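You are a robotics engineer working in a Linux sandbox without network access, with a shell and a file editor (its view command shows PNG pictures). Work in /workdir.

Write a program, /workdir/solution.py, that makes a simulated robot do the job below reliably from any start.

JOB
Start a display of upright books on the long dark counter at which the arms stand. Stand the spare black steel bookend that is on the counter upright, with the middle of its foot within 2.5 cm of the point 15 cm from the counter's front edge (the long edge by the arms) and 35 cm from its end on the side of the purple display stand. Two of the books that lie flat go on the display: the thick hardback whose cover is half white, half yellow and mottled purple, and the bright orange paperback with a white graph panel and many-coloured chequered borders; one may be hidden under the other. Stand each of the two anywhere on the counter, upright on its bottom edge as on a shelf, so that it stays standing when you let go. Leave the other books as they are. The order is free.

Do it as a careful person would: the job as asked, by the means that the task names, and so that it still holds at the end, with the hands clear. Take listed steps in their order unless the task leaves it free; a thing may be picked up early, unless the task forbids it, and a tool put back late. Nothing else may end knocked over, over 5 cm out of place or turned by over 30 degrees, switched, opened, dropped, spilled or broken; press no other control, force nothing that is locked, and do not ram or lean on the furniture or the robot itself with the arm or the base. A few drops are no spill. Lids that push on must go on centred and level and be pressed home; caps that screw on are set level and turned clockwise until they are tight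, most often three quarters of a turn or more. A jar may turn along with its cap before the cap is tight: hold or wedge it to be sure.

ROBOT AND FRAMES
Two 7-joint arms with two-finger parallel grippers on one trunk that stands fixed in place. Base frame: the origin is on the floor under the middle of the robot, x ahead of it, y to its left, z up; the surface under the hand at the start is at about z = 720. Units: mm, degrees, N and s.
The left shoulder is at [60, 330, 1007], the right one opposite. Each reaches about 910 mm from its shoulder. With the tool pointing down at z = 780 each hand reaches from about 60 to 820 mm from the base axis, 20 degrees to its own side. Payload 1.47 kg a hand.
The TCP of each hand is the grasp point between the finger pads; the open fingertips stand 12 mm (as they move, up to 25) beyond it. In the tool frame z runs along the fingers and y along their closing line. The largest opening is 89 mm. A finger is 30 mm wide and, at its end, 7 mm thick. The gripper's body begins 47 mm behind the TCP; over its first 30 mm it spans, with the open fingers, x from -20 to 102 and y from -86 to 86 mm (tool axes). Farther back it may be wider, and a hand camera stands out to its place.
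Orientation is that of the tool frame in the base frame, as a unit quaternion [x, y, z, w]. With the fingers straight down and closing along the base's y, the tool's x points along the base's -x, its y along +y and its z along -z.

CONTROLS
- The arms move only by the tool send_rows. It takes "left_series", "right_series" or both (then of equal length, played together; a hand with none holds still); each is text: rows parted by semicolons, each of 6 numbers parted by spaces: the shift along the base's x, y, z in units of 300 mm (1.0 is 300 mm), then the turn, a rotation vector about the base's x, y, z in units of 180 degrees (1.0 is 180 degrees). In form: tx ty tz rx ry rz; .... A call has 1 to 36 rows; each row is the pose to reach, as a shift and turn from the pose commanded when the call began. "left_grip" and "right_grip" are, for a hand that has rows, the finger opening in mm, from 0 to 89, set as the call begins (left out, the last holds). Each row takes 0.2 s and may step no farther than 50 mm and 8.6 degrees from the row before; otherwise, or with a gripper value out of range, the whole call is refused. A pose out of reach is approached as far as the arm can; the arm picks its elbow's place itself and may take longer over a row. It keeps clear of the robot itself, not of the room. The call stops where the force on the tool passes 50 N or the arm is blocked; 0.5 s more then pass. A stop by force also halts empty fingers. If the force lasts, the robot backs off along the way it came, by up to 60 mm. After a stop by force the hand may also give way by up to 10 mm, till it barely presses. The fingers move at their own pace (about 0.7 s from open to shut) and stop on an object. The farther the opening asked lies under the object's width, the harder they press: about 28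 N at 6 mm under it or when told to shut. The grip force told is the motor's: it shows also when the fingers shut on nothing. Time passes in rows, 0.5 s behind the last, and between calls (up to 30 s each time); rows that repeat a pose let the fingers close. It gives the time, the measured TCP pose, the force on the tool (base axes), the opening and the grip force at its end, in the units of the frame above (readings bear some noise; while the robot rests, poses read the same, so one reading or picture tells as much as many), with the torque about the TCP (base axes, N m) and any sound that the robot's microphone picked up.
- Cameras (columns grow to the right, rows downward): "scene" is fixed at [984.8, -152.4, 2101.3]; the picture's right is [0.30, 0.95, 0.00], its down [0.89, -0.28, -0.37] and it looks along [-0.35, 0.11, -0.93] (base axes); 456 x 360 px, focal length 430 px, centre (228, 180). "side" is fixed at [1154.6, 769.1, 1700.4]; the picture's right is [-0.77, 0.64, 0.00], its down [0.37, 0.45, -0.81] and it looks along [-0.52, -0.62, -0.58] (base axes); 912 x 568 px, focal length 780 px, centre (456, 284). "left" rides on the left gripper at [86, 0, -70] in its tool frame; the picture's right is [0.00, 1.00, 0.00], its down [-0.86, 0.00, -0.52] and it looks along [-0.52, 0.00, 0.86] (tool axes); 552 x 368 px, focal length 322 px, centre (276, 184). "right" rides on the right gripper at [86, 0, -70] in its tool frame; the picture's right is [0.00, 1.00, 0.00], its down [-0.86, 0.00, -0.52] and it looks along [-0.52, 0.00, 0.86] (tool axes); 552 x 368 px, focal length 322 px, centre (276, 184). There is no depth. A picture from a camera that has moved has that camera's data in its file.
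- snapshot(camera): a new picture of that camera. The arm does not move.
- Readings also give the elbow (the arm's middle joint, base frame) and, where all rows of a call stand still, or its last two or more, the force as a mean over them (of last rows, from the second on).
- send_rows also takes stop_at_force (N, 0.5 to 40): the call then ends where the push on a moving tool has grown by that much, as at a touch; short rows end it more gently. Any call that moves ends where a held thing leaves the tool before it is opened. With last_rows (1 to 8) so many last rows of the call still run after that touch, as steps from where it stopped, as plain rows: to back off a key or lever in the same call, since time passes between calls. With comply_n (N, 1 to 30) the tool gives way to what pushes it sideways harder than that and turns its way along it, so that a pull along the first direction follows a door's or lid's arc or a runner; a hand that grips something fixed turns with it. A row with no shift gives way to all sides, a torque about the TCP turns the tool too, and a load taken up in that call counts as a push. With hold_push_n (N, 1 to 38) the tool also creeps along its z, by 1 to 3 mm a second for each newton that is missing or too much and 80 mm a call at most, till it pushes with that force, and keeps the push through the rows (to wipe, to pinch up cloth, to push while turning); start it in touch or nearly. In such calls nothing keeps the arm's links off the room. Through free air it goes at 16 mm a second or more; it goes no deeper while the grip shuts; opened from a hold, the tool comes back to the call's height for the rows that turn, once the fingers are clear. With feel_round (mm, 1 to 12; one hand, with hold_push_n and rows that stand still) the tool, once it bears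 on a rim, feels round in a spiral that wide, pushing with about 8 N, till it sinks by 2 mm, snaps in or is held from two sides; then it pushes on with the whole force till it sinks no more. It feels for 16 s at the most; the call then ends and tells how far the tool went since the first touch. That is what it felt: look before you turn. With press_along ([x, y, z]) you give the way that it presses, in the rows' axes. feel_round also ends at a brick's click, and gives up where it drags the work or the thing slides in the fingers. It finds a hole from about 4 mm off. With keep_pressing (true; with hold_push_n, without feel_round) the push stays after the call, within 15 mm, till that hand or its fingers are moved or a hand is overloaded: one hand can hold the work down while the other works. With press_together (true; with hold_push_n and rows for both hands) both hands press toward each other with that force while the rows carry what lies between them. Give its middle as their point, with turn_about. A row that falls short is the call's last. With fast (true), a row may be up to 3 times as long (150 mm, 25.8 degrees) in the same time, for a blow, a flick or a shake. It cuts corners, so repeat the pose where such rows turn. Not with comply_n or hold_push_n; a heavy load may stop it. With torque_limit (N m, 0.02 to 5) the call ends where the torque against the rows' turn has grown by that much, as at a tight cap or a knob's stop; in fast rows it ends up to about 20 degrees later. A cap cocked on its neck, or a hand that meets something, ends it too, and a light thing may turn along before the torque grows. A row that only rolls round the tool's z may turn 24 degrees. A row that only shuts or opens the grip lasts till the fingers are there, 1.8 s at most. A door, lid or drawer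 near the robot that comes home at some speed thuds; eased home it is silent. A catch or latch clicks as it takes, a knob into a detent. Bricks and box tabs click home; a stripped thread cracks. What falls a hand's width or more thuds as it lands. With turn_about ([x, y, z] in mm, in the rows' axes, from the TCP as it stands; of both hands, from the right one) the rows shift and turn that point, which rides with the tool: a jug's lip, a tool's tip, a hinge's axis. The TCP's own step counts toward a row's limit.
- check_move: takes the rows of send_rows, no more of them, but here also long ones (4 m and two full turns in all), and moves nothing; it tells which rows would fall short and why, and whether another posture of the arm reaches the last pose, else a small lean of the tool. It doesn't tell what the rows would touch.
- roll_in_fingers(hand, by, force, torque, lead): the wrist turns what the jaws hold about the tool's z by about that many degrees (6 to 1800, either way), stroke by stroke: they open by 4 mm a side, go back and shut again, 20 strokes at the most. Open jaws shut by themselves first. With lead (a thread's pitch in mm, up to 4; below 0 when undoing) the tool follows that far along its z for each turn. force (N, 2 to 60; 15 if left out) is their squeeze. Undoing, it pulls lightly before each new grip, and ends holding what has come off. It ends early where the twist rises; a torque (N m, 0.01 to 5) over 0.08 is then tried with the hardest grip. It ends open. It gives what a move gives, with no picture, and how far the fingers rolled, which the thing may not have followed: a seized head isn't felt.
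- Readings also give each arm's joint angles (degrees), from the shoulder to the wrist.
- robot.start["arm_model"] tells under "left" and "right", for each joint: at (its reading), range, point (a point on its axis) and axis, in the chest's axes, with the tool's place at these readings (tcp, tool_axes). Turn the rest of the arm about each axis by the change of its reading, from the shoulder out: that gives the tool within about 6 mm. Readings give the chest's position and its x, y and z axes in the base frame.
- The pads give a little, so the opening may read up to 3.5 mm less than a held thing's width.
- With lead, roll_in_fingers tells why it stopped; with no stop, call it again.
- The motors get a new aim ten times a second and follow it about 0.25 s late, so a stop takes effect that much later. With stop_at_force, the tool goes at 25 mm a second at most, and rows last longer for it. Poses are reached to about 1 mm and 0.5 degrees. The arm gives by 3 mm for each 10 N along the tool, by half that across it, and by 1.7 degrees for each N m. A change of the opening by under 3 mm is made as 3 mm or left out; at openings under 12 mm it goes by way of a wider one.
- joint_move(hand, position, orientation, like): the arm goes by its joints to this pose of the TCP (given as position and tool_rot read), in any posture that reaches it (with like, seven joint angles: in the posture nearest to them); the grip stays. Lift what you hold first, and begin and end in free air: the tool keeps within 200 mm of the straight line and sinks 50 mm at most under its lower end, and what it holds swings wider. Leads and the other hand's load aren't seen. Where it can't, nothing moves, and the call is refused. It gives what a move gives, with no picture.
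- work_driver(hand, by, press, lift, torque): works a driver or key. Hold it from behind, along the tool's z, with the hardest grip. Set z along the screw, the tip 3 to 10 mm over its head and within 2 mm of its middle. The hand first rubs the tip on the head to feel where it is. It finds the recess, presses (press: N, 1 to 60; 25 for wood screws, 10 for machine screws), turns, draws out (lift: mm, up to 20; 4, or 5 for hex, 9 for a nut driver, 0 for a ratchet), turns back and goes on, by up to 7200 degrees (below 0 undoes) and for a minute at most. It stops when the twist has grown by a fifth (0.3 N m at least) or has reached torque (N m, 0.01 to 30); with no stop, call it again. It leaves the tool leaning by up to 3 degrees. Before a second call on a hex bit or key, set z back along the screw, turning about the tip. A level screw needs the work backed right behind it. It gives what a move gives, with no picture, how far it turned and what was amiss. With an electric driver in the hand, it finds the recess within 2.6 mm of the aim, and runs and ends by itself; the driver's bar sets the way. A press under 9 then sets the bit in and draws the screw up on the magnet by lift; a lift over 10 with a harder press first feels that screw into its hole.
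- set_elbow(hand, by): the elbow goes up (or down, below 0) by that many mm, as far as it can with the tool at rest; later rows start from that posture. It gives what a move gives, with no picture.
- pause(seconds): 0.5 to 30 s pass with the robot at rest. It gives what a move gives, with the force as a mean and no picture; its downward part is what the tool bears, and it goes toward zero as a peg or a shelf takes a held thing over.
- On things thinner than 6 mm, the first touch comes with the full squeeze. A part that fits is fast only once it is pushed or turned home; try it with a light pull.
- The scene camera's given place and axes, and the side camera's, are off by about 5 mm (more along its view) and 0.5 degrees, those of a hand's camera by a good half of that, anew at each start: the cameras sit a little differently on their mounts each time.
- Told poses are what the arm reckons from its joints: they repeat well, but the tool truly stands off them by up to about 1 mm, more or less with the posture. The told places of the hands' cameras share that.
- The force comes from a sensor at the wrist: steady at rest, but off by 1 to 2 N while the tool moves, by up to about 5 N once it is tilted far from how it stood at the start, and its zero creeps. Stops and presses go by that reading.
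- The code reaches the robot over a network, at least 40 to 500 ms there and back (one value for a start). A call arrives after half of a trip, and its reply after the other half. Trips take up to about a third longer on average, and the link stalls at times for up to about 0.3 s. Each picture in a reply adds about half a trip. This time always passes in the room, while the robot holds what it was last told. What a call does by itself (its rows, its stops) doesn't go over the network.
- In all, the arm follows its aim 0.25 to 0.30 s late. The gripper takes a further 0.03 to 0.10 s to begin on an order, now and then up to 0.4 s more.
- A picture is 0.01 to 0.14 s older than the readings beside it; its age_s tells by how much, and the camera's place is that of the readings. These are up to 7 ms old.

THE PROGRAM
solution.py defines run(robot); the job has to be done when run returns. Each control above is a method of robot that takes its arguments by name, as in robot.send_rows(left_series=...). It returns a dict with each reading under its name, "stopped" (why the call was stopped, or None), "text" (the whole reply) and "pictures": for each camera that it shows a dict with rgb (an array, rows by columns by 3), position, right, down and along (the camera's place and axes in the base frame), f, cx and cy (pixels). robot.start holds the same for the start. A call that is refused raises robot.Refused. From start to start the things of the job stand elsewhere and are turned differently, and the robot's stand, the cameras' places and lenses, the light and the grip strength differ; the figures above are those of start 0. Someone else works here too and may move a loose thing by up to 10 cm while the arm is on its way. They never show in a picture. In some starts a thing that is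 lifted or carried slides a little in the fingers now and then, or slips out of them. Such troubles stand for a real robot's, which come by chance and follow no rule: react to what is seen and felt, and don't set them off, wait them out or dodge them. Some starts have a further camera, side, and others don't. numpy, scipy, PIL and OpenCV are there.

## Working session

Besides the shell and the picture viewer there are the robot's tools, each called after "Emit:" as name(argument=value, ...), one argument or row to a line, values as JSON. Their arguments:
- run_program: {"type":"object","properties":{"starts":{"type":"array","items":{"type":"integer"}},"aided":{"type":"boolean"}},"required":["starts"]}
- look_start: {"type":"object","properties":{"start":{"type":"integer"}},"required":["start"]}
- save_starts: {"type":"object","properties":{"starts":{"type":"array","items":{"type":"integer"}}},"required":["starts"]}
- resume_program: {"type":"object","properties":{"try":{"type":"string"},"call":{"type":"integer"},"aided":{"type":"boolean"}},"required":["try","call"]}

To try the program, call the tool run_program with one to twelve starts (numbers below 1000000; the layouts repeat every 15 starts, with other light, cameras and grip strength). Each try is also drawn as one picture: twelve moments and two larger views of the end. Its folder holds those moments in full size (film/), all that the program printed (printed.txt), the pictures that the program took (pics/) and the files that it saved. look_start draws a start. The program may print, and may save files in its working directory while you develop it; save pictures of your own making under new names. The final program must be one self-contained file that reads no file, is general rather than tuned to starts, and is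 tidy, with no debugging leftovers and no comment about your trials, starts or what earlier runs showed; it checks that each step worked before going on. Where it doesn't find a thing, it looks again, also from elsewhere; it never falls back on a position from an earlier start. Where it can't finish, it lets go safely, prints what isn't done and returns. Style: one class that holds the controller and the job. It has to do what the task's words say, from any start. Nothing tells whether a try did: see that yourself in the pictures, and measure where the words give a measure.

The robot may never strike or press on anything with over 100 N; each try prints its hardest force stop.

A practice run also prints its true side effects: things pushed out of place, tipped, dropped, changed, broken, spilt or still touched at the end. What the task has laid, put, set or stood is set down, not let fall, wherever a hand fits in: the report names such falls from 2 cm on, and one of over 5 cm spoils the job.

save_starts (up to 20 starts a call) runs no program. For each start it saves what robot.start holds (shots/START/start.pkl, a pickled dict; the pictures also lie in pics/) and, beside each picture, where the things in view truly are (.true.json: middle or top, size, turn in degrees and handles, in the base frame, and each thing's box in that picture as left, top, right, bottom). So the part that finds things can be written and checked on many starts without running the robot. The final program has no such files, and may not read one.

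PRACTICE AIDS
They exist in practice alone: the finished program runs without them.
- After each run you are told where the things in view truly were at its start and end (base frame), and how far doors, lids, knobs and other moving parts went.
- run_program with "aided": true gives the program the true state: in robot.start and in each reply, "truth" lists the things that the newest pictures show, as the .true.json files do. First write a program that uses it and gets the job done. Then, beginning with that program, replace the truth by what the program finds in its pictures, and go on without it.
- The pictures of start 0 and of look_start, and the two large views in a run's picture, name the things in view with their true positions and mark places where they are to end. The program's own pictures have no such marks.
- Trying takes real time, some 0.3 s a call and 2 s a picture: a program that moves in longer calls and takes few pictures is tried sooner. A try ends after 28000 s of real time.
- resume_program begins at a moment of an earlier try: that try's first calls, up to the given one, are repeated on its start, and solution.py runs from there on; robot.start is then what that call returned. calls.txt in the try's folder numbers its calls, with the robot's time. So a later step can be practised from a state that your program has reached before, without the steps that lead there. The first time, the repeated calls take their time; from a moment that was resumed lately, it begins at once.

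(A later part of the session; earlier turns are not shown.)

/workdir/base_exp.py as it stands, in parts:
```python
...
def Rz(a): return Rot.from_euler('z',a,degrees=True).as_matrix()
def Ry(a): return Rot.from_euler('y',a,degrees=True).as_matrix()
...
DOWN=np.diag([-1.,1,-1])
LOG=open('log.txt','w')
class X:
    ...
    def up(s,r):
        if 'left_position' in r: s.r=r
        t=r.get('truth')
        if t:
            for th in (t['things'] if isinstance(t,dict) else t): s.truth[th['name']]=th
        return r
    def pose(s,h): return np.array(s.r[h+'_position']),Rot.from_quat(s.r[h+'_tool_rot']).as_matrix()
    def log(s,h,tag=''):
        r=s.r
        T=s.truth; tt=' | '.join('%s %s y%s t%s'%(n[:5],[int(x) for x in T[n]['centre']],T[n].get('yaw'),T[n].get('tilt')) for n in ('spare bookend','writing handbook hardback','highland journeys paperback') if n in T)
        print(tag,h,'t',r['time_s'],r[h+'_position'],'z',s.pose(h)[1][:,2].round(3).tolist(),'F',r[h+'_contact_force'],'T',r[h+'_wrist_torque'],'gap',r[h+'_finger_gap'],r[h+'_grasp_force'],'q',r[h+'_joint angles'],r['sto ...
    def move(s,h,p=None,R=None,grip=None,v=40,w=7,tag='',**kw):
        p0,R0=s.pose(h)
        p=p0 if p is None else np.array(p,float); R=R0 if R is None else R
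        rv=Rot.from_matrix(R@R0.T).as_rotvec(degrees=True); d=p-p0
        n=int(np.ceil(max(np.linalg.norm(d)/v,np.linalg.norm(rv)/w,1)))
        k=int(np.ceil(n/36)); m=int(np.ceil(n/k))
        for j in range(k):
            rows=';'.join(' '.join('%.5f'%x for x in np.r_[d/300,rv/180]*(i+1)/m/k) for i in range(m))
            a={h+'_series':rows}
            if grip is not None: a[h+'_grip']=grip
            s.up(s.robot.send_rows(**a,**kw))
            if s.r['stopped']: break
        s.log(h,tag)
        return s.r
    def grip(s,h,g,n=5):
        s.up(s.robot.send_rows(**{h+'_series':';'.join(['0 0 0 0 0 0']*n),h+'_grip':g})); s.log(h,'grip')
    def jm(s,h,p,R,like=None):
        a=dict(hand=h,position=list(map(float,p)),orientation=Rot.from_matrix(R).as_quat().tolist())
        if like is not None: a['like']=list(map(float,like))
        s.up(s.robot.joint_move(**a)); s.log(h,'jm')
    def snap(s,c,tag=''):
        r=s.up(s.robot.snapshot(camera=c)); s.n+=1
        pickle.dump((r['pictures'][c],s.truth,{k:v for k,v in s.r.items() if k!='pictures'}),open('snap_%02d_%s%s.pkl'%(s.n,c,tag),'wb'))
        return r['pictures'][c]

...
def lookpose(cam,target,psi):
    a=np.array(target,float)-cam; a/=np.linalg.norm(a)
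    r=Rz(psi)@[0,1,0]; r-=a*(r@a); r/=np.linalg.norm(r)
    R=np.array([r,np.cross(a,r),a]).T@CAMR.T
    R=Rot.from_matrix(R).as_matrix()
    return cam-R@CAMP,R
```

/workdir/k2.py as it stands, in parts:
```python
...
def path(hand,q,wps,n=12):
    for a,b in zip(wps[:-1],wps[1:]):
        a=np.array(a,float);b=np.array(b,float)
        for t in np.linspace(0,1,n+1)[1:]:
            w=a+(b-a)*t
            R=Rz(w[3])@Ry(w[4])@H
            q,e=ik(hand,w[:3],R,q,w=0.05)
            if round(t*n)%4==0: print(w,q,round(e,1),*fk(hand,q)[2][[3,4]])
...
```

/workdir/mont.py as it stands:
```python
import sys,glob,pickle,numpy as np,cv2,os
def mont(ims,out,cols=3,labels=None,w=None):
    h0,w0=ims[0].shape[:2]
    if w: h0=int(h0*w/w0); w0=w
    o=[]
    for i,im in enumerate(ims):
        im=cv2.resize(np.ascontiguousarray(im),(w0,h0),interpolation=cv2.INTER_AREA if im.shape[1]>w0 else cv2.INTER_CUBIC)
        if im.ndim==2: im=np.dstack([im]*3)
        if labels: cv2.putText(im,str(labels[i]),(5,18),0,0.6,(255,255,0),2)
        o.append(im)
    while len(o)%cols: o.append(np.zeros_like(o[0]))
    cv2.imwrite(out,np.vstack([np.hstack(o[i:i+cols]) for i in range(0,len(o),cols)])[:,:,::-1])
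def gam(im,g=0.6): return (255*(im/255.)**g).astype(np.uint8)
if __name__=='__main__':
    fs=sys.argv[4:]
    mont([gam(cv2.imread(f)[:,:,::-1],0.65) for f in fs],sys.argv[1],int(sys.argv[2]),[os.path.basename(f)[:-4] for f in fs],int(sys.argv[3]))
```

```bash
cd /workdir; sed -n '/jm right/,$p' runs/004_start0/log.txt | sed 's/spare[^|]*|//; s/ right t/ t/; s/\.0\b//g; s/, / /g' | paste - - | tr -s ' \t' ' ' | cut -c1-330
```

```text
jm t 46.2 [499.8 -168.7 1149.6] z [-0.004 0 -1] F [-0.1 0.1 0.4] T [0 -0.02 -0.01] gap 88.7 0 q [44.4 0.7 -24.5 86.1 0.3 93.5 -150.2] None [] writi [729 -175 821] y90 t0 | highl [770 -170 790] y90 t0
 t 49.2 [674.9 -185.1 1042.4] z [-0.099 0.123 -0.987] F [-0.2 0.1 0] T [-0.01 -0.03 -0.01] gap 88.7 0.1 q [18.8 45.1 -22.3 40.3 23.3 101.6 -161.7] None [] writi [729 -175 821] y90 t0 | highl [770 -170 790] y90 t0
jm t 55.4 [559.7 -174.9 1080.4] z [1 -0.002 -0] F [0.8 -0.6 3.8] T [0 0.58 0.09] gap 88.7 0 q [28.6 -17 -3 146.1 -142.6 46.1 61.2] None [] writi [729 -175 821] y90 t0 | highl [770 -170 790] y90 t0
 t 57.1 [562.5 -174.7 879.9] z [1 -0.002 0.002] F [0.3 -0.8 3] T [0 0.48 0.13] gap 60.1 0.1 q [30.2 17.8 -0.3 148.7 -149.3 78.4 83.3] None [] writi [729 -175 821] y90 t0 | highl [770 -170 790] y90 t0
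 t 59.8 [563 -175.6 831.5] z [1 0.006 0] F [0.5 -0.6 3.9] T [0 0.59 0.09] gap 60.1 0 q [30.2 28.3 0 146 -150 85 87.2] None [] writi [729 -175 821] y90 t0 | highl [770 -170 790] y90 t0
 t 63.6 [635.5 -175.5 830.7] z [1 0.001 -0.001] F [0.5 -0.7 3.7] T [0 0.56 0.09] gap 60.1 0.1 q [26.8 33.6 -2.5 132.9 -154.7 77.1 85.4] None [] writi [729 -175 821] y90 t0 | highl [770 -170 790] y90 t0
grip t 65.8 [635.5 -175.2 831.4] z [1 0.002 -0] F [0.5 -0.5 4.1] T [0.01 0.61 0.07] gap 38.1 28.1 q [26.8 33.6 -2.5 133 -154.7 77.2 85.4] None [] writi [729 -175 821] y90 t0 | highl [770 -170 790] y90 t0
 t 67.3 [635.2 -175.1 843] z [1 0.001 -0.029] F [0.5 -0.8 -5.4] T [0.01 1.36 0.1] gap 38.1 27.4 q [26.5 30.3 -2.5 133.8 -154.7 73.3 84.2] None [] writi [728 -175 829] y90 t2 | highl [770 -170 790] y90 t0
 t 70.9 [457.7 -175.9 863.7] z [0.984 -0.18 0.013] F [1.1 -0.6 -5.3] T [0.25 1.35 0.03] gap 38.1 27.9 q [38.5 17.8 12.4 157.7 -119.6 91.5 84] None [] writi [549 -193 854] y80 t0 | highl [770 -170 790] y90 t0
 t 74.8 [436.5 -174.3 900.4] z [0.679 -0.243 -0.692] F [0.6 -1 -6.6] T [0.39 0.85 0.07] gap 38.4 28.3 q [31.5 -16.1 2.9 154.9 -76.2 36.2 27.5] None [] writi [493 -194 827] y70 t45 | highl [770 -170 790] y90 t0
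 t 79.3 [397.9 -174.5 951.2] z [-0.009 -0.001 -1] F [0.3 0.5 -8.7] T [-0.04 0 0] gap 38.1 27.8 q [48.2 -18.9 -21.8 137.3 -7.7 61 -39.1] None [] writi [387 -171 857] y70 t91 | highl [770 -170 790] y90 t0
 t 84.4 [394 64.1 948.8] z [-0.004 -0.002 -1] F [-0.1 -0.2 -8.9] T [0.05 -0.03 0] gap 38.1 27.5 q [61.7 10.2 -12.8 107.8 2.7 62.6 -132.2] None [] writi [394 54 854] y180 t91 | highl [770 -170 790] y90 t0
 t 87.8 [395.2 64.7 920.5] z [-0.002 0 -1] F [0.4 0.2 -7.4] T [0.08 -0.05 -0.02] gap 38.1 27.9 q [61 11.9 -12.2 110.3 3 58.2 -132.3] stopped in row 12 (right hand): the force on the tool changed by as much as was asked; the commanded pose now lies on the row's line as far along as the tool got [] writi [395 54 826] y180 t91 | hi
pause t 89 [395.2 64.8 920.6] z [-0.004 -0.002 -1] F [0 0 -8.3] T [0.01 -0.03 -0.01] gap 38.1 27.4 q [61 12 -12.2 110.2 3 58.3 -132.4] None [] writi [395 54 826] y180 t91 | highl [770 -170 790] y90 t0
grip t 90.9 [394.1 65 920.6] z [-0.004 -0.002 -1] F [0 0.1 0.1] T [0 0 0] gap 42.8 0.1 q [61 11.9 -12.1 110.3 3 58.3 -132.2] None [] writi [396 53 826] y180 t90 | highl [770 -170 790] y90 t0
grip t 92.8 [394.1 65 920.6] z [-0.004 -0.002 -1] F [-0.1 0 0.2] T [0.01 -0.02 0] gap 77.5 0 q [61 11.9 -12.1 110.3 3 58.3 -132.2] None [] writi [396 53 826] y180 t90 | highl [770 -170 790] y90 t0
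 t 95 [394.7 65 999.4] z [-0.004 -0.002 -1] F [0 0 0.3] T [0.02 0 -0.01] gap 77.5 0 q [60.1 8.4 -11.2 101.5 1.8 70.5 -131.5] None [] writi [396 53 826] y180 t90 | highl [770 -170 790] y90 t0
 t 96.3 [394.7 64.2 1099.5] z [-0.004 -0.002 -1] F [0.2 0.3 -0.1] T [-0.03 0.03 -0.01] gap 88.7 0.2 q [58.7 8.8 -10.1 84.6 1.6 87 -131.3] None [] writi [396 53 826] y180 t90 | highl [770 -170 790] y90 t0
 t 97.8 [364.1 -65.2 1101.3] z [0.003 0.006 -1] F [-0.2 0.6 0.4] T [-0.09 -0.02 -0.01] gap 88.7 0.1 q [58.6 -15 -14.9 110 -3.8 84.2 -120.4] None [] writi [396 53 826] y180 t90 | highl [770 -170 790] y90 t0
jm t 100.2 [499.5 -169.8 1149.9] z [0 0.002 -1] F [0 0 0.1] T [0.01 0 0] gap 88.7 0.1 q [48.4 0.3 -28.5 86.5 0.2 93.2 -150.2] None [] writi [396 53 826] y180 t90 | highl [770 -170 790] y90 t0
 t 102.8 [693.7 -178.5 1020.5] z [-0.095 0.112 -0.989] F [-0.2 0.2 0.3] T [-0.01 -0.03 -0.02] gap 88.7 0.1 q [13.8 56 -15.7 23.3 20.7 105.8 -158.7] None [] writi [396 53 826] y180 t90 | highl [770 -170 790] y90 t0
jm t 109.4 [600.3 -169.9 1079.6] z [1 0 0] F [0.6 -0.7 3.7] T [0.01 0.55 0.1] gap 88.7 0 q [26.4 -9.1 -2.9 138.4 -145.6 44.9 63.6] None [] writi [396 53 826] y180 t90 | highl [770 -170 790] y90 t0
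 t 111.3 [601.5 -169.8 848.3] z [1 -0.001 0.001] F [0.5 -0.7 4.1] T [0.01 0.62 0.1] gap 50.8 0.1 q [27.5 27.8 -0.1 139.9 -152.1 79.2 84.4] None [] writi [396 53 826] y180 t90 | highl [770 -170 790] y90 t0
 t 114.1 [602.5 -170.4 797.2] z [1 0 0] F [0.6 -0.9 4.1] T [0.01 0.61 0.14] gap 50.8 0 q [27.6 38 0.2 136.1 -152.1 84.8 87.1] None [] writi [396 53 826] y180 t90 | highl [770 -170 790] y90 t0
 t 117.3 [649.9 -170.6 797.8] z [1 0 0] F [0.5 -0.9 3.6] T [0.01 0.54 0.12] gap 50.8 0 q [25.5 41 -1.3 127.5 -154.9 79.1 85.9] stopped in row 12 (right hand): the force on the tool changed by as much as was asked; the commanded pose now lies on the row's line as far along as the tool got [] writi [396 53 826] y180 t90 | highl [7
grip t 119.5 [649.8 -170.2 798] z [1 -0.001 0.001] F [0.7 -1 6.3] T [0.02 0.51 0.13] gap 28.8 27.8 q [25.6 41 -1.3 127.5 -154.9 79.3 85.9] None [] writi [396 53 826] y180 t90 | highl [770 -170 790] y90 t0
 t 121.8 [650.1 -170.3 813.2] z [1 0.002 -0.01] F [0.4 -0.6 -2.9] T [0.06 1.23 0.14] gap 29.1 27.5 q [25.3 37.8 -1.4 128.7 -155.2 76.8 85.2] None [] writi [396 53 826] y180 t90 | highl [771 -170 798] y90 t4
 t 125.5 [457 -169.8 827.6] z [0.985 -0.173 0.012] F [0 -0.7 -2] T [0.25 1.16 0.03] gap 30.4 27.9 q [36.5 27.9 14.9 154 -120.3 97.2 87.5] None [] writi [396 53 826] y180 t90 | highl [574 -191 794] y80 t15
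 t 128.4 [444.7 -170.1 876.4] z [0.833 -0.243 -0.497] F [0.5 -0.6 2.9] T [0.17 0.4 0.06] gap 0 20.9 q [27.1 -7.7 13.4 156 -100.9 46.2 55.1] stopped in row 11 (right hand): the held thing left the tool; the commanded pose is now the measured one [] writi [396 53 826] y180 t90 | highl [539 -196 727] y78 t0
 t 134 [395.8 -170.9 949] z [0.002 0.001 -1] F [0 0.1 0.2] T [0.01 0.01 -0.01] gap 0 21.4 q [44.1 -18.7 -17.4 138.1 -6.3 59.8 -39.5] None [] writi [396 53 826] y180 t90 | highl [539 -196 727] y78 t0
 t 139.1 [394.9 -63.9 950.1] z [0.002 -0.004 -1] F [0.1 -0.1 0.2] T [0.03 0.01 0] gap 0 21.3 q [59.8 -7.2 -20.5 127.3 -3.2 59.5 -138.8] None [] writi [396 53 826] y180 t90 | highl [539 -196 727] y78 t0
 t 144.3 [394.6 -65.6 889.1] z [0.002 -0.004 -1] F [-0.1 0.1 0.1] T [0.01 -0.02 0.01] gap 0 21.3 q [59 -2.4 -20.5 133.2 -1.4 49.1 -140.2] None [] writi [396 53 826] y180 t90 | highl [539 -196 727] y78 t0
pause t 145.5 [394.6 -65.5 889.4] z [0.002 -0.004 -1] F [0 0.1 0.2] T [0.01 0.01 0] gap 0 21.7 q [59 -2.4 -20.5 133.2 -1.4 49.1 -140.2] None [] writi [396 53 826] y180 t90 | highl [539 -196 727] y78 t0
grip t 147.6 [394.6 -65.5 889.4] z [0.002 -0.004 -1] F [0 0 0.1] T [0.02 0 0] gap 34.1 0.1 q [59 -2.4 -20.5 133.2 -1.4 49.1 -140.2] None [] writi [396 53 826] y180 t90 | highl [539 -196 727] y78 t0
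grip t 149.6 [394.6 -65.5 889.4] z [0.002 -0.004 -1] F [0 -0.1 0.2] T [0.04 0.01 0.01] gap 68.8 0 q [59 -2.4 -20.5 133.2 -1.4 49.1 -140.2] None [] writi [396 53 826] y180 t90 | highl [539 -196 727] y78 t0
 t 152.7 [393.9 -64.9 1000.9] z [0.004 -0.002 -1] F [0.2 -0.2 0.2] T [0.05 0.03 0] gap 68.8 0 q [63.3 -10.3 -23.1 121.5 -4.6 68 -137.5] None [] writi [396 53 826] y180 t90 | highl [539 -196 727] y78 t0
 t 154 [394.3 -65.2 1099.1] z [0.004 -0.002 -1] F [0 0 0] T [0.03 0 0] gap 88.7 0.1 q [62.6 -10.7 -21.4 105.8 -4.1 84.1 -137.8] None [] writi [396 53 826] y180 t90 | highl [539 -196 727] y78 t0
 t 155.4 [364.3 -195.1 1099.4] z [0.001 0.006 -1] F [-0.2 -0.1 0] T [0.03 -0.02 0.01] gap 88.7 0 q [53.9 -30.8 -21.8 121.3 -10.7 87.4 -130] None [] writi [396 53 826] y180 t90 | highl [539 -196 727] y78 t0
end t 155.4 [364.3 -195.1 1099.4] z [0.001 0.006 -1] F [-0.2 -0.1 0] T [0.03 -0.02 0.01] gap 88.7 0 q [53.9 -30.8 -21.8 121.3 -10.7 87.4 -130] None [] writi [396 53 826] y180 t90 | highl [539 -196 727] y78 t0
```

View /workdir/runs/004_start0/film.png

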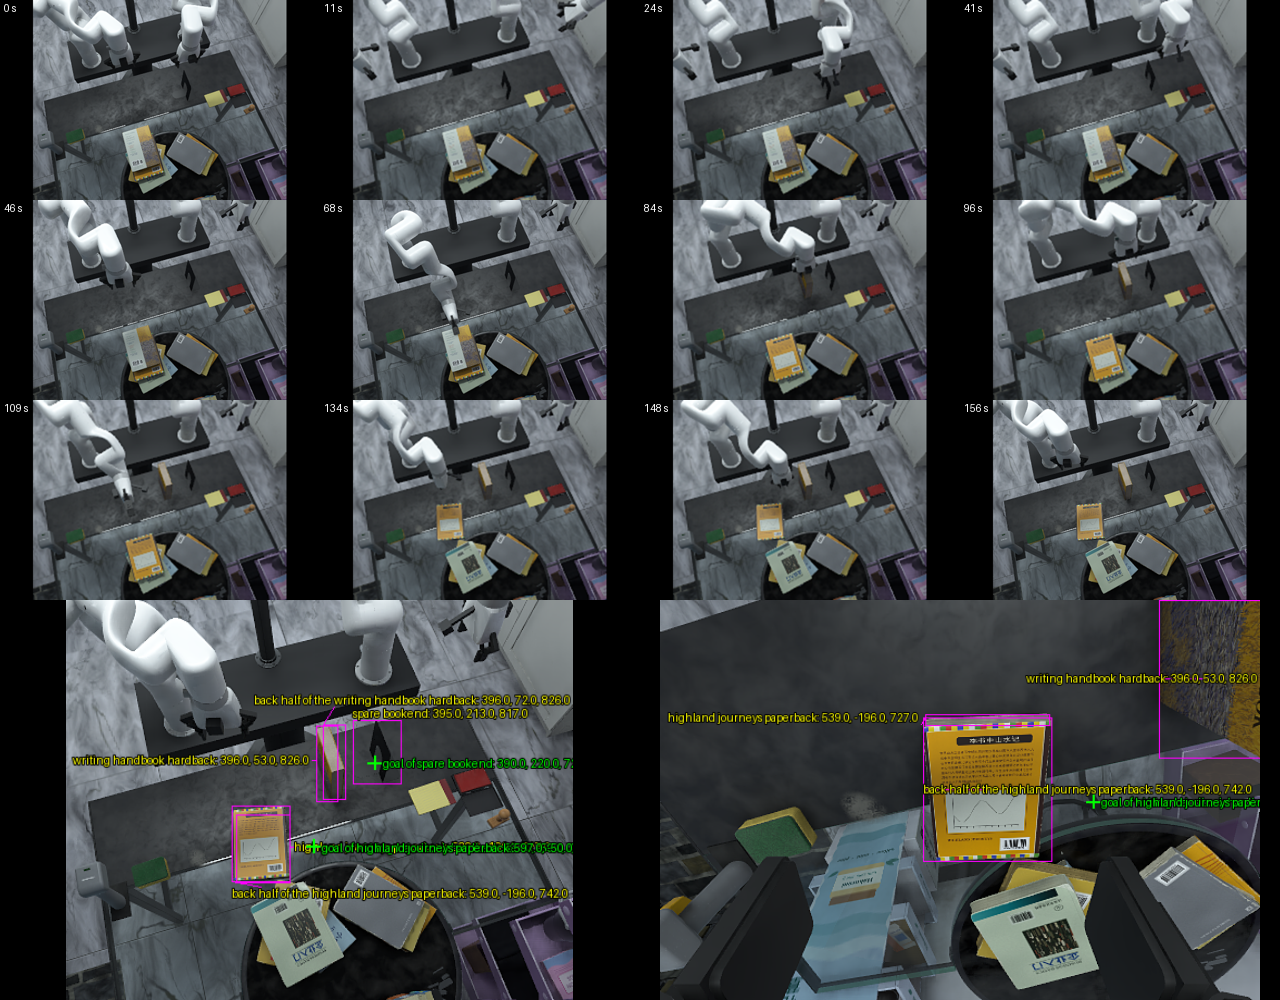

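```bash
cd /workdir; cat > sm.py <<'EOF'
import sys,pickle,os
from mont import *
fs=sys.argv[4:]
mont([gam(pickle.load(open(f,'rb'))[0]['rgb'],0.65) for f in fs],sys.argv[1],int(sys.argv[2]),[os.path.dirname(f).split('start')[-1]+' '+os.path.basename(f)[5:-4] for f in fs],int(sys.argv[3]))
EOF
R=runs/004_start0; ls $R/*.pkl | xargs -n1 basename | tr '\n' ' '; python3 sm.py v/a.png 2 828 $R/*right_front.pkl $R/*right_in.pkl; python3 sm.py v/b.png 3 552 $R/*t_survey.pkl $R/*corner.pkl $R/*_be?.pkl $R/*right_book.pkl
```

```text
snap_01_left_survey.pkl snap_02_right_survey.pkl snap_03_scene_survey.pkl snap_04_side_survey.pkl snap_05_left_corner.pkl snap_06_left_bea.pkl snap_07_left_beb.pkl snap_08_left_bec.pkl snap_09_left_bed.pkl snap_10_left_bee.pkl snap_11_left_bef.pkl snap_12_right_stack.pkl snap_13_scene_stack.pkl snap_14_right_book.pkl snap_15_right_front.pkl snap_16_right_in.pkl snap_17_right_held.pkl snap_18_scene_held.pkl snap_19_right_hang.pkl snap_20_scene_hang.pkl snap_21_right_stand.pkl snap_22_right_stack.pkl snap_23_scene_stack.pkl snap_24_right_book.pkl snap_25_right_front.pkl snap_26_right_in.pkl snap_27_right_held.pkl snap_28_scene_held.pkl snap_29_right_hang.pkl snap_30_scene_hang.pkl snap_31_right_stand.pkl snap_32_scene_end.pkl 
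```

View /workdir/v/a.png

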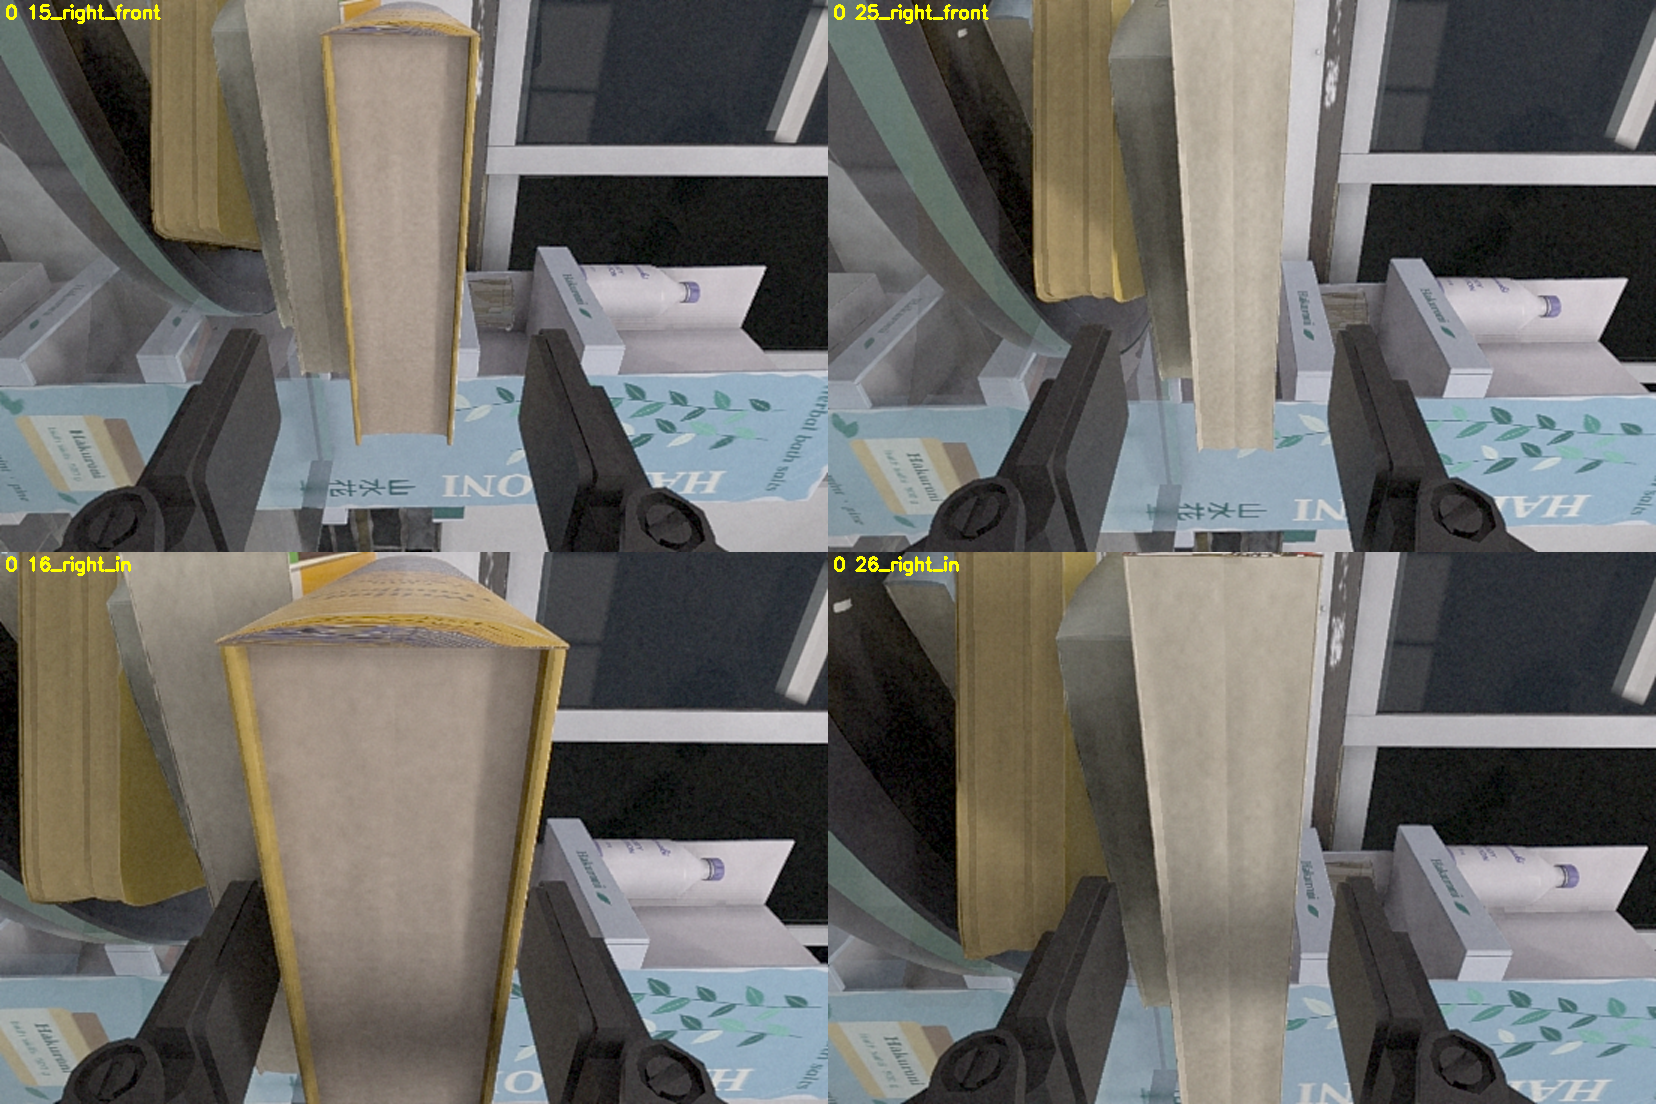

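View /workdir/v/b.png

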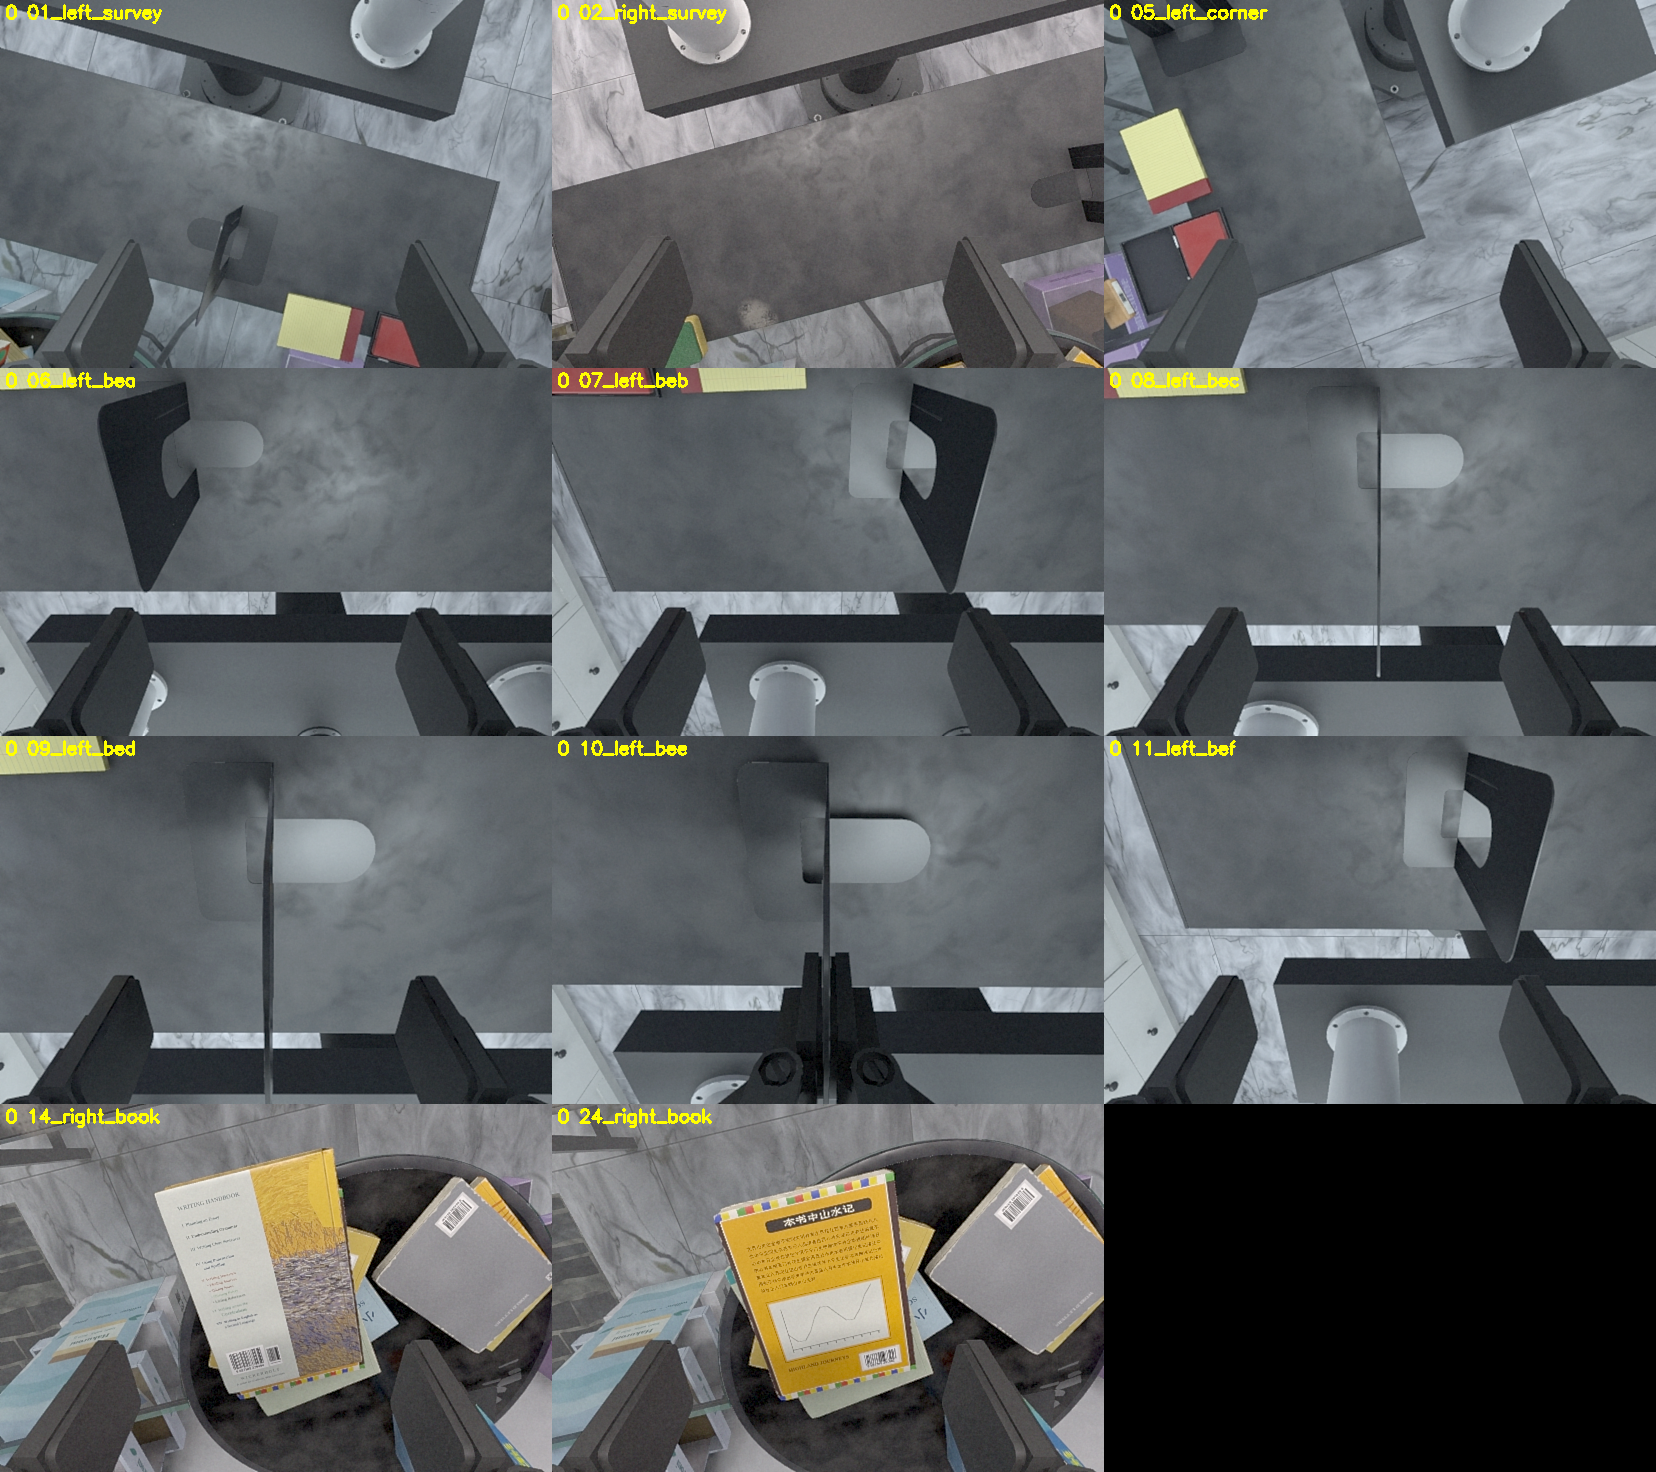

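```bash
cd /workdir; python3 - <<'EOF'
s=open('base_exp.py').read()
a=s.index("        T=s.truth; tt="); b=s.index("    def move(")
s=s[:a]+'''        p,R=s.pose(h); tt=''
        t=s.truth.get(getattr(s,'cur',None))
        if t: tt='obj %s y%d t%d rel %s'%([int(x) for x in t['centre']],t['yaw'],t['tilt'],(R.T@(t['centre']-p)).round().astype(int).tolist())
        f=lambda v:' '.join('%g'%x for x in v)
        print(tag,h[0],r['time_s'],f(p.round()),'F',f(r[h+'_contact_force']),'T',f(r[h+'_wrist_torque']),'gap',r[h+'_finger_gap'],round(r[h+'_grasp_force']),tt,(r['stopped'] or '')[:90],*[v for k,v in r.items() if 'sound' in k or 'hear' in k],file=LOG,flush=True)
'''+s[b:]
open('base_exp.py','w').write(s)
EOF
cat > e3.py <<'EOF'
LEVEL=np.array([[0,1,0],[0,0,1],[1,0,0]],float).T
def turn(s,h,psi0,psi1,p,**k):
    p0=s.pose(h)[0]; n=int(np.ceil(abs(psi1-psi0)/100)) or 1
    for i in range(1,n+1): s.move(h,p0+(np.array(p)-p0)*i/n,Rz(psi0+(psi1-psi0)*i/n)@DOWN,**k)
def run(robot):
    s=X(robot)
    tc=np.array(s.truth['table top']['top']); goal=np.array([tc[0]-352.5+150,tc[1]+615-350])
    for h,sg in (('left',1),('right',-1)):
        p=s.pose(h)[0]; s.move(h,[p[0],p[1],1120])
        s.move(h,*lookpose(np.array([340,sg*200,1250.]),[340,sg*200,720],sg*10))
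    for c in ('left','right','scene'): s.snap(c,'_survey')
    if 'side' in robot.start['pictures']: s.snap('side','_survey')
    s.move('left',*lookpose(np.array([280,480,1180.]),[280,480,720],70))
    s.snap('left','_corner')
    s.move('right',[330,-480,1150],Rz(-70)@DOWN)
    psi={'left':70,'right':-70}; s.cur='spare bookend'
    for att in range(6):
        b=s.truth['spare bookend']; c=np.array(b['centre'],float); yaw=b['yaw']
        if b['tilt']>10: print('FALLEN',file=LOG); break
        if att and np.linalg.norm(c[:2]-goal)<10: break
        h,sg=('left',1) if np.linalg.norm(c[:2]-[60,330])<600 else ('right',-1)
        o='right' if sg>0 else 'left'
        turn(s,o,psi[o],-sg*70,[330,-sg*480,1150]); psi[o]=-sg*70
        n=np.array([np.cos(np.radians(yaw)),np.sin(np.radians(yaw)),0]); g=c-6*n
        ps=sg*((sg*(yaw-90)-60)%180+60)
        ty=Rz(ps)@[0,1,0]
        turn(s,h,psi[h],ps,[g[0],g[1],1100]); psi[h]=ps
        s.move(h,np.r_[g[:2],1020]+90*ty); s.snap(h,'_bea')
        s.move(h,np.r_[g[:2],1020]-90*ty); s.snap(h,'_beb')
        s.move(h,np.r_[g[:2],950],v=25); s.snap(h,'_bec')
        if np.linalg.norm(s.truth['spare bookend']['centre']-c)>4: print('MOVED',file=LOG); s.move(h,np.r_[g[:2],1050]); continue
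        s.move(h,np.r_[g[:2],885],v=5,stop_at_force=5); s.snap(h,'_bed')
        if np.linalg.norm(s.truth['spare bookend']['centre']-c)>4: print('MOVED',file=LOG); s.move(h,np.r_[g[:2],1050]); continue
        s.grip(h,0)
        s.move(h,np.r_[g[:2],900],v=5,tag='lift')
        to=goal if sg>0 else np.array([goal[0]-30,20])
        gg=to+(Rz(sg*180-ps)@(g-c))[:2]
        turn(s,h,ps,sg*180,np.r_[gg,900],v=20,w=5,tag='carry'); psi[h]=sg*180
        s.snap(h,'_bee')
        s.move(h,np.r_[gg,875],v=3,stop_at_force=4,tag='down')
        s.grip(h,40)
        s.move(h,np.r_[gg,1020],v=25,grip=89)
        s.move(h,np.r_[gg,1020]+[0,90,0]); s.snap(h,'_bef')
    turn(s,'left',psi['left'],90,[330,450,1150])
    for k,(name,T) in enumerate((('writing handbook hardback',38),('highland journeys paperback',29))):
        s.cur=name
        s.jm('right',[500,-170,1150],Rz(-10)@DOWN,like=[55,-5,-25,95,0,90,-140])
        s.snap('right','_stack'); s.snap('scene','_stack')
        b=s.truth[name]; c=np.array(b['centre'],float); c[2]=b['foot_top_z'][0]+T/2; L=b['size'][1]
        s.move('right',*lookpose(c+[-180,0,290],c,-15)); s.snap('right','_book')
        R=Rz(b['yaw']-90)@LEVEL; u=R[:,2]
        s.jm('right',[c[0]-170,c[1],1080],R,like=[26,-6,0,150,-148,59,75])
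        for att in range(3):
            b=s.truth[name]; c=np.array(b['centre'],float); c[2]=b['foot_top_z'][0]+T/2; R=Rz(b['yaw']-90)@LEVEL; u=R[:,2]
            top=c-u*L/2
            s.move('right',top-u*70+[0,0,50],R,grip=T+20)
            s.move('right',top-u*70,R,v=5,stop_at_force=5); s.snap('right','_front')
            s.move('right',top-u*40+[0,0,5],R,v=10)
            s.move('right',top+u*12+[0,0,5],R,v=5,stop_at_force=4,tag='in'); s.snap('right','_in')
            b2=s.truth[name]
            if np.linalg.norm(np.array(b2['centre'])-b['centre'])<4: break
            print('MOVED',file=LOG); s.move('right',top-u*70,R)
        p=s.pose('right')[0]; p[2]=c[2]; dep=(p-top)@u
        s.move('right',p,R,v=2,grip=0); s.grip('right',0,3)
        s.move('right',p-u*(32-dep)+[0,0,2],R,v=5,tag='draw')
        s.move('right',p-u*(32-dep),R,v=5)
        s.grip('right',T+10,3)
        s.move('right',p,R,v=5,stop_at_force=4,tag='in2'); s.snap('right','_in2')
        s.grip('right',0)
        p=s.pose('right')[0]
        s.move('right',p+[0,0,15],R,v=4,tag='lift'); s.snap('right','_held'); s.snap('scene','_held')
        s.move('right',[tc[0]-140,p[1],p[2]+30],Rz(-10)@LEVEL,v=15,w=3,tag='carry')
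        s.move('right',[tc[0]-160,p[1],880],Rz(-20)@Ry(45)@LEVEL,v=15,w=3,tag='carry')
        s.move('right',[tc[0]-200,p[1],925],Rz(-20)@Ry(90)@LEVEL,v=15,w=3,tag='carry')
        spot=np.r_[min(goal[0],400),goal[1]-(150,280)[k]]
        s.move('right',np.r_[spot,925],Rz(0)@DOWN,v=15,w=5,tag='carry'); s.snap('right','_hang'); s.snap('scene','_hang')
        s.move('right',np.r_[spot,880],v=3,stop_at_force=10,tag='down')
        s.up(robot.pause(seconds=0.6)); s.log('right','pause')
        s.grip('right',T+5); s.grip('right',T+40)
        s.move('right',np.r_[spot,1000],v=10); s.move('right',np.r_[spot,1100],grip=89)
        s.move('right',np.r_[spot,1100]+[-30,-130,0],Rz(-15)@DOWN); s.snap('right','_stand')
    s.snap('scene','_end'); s.log('right','end')
EOF
cat base_exp.py e3.py > solution.py
```

```text
(no output)
```

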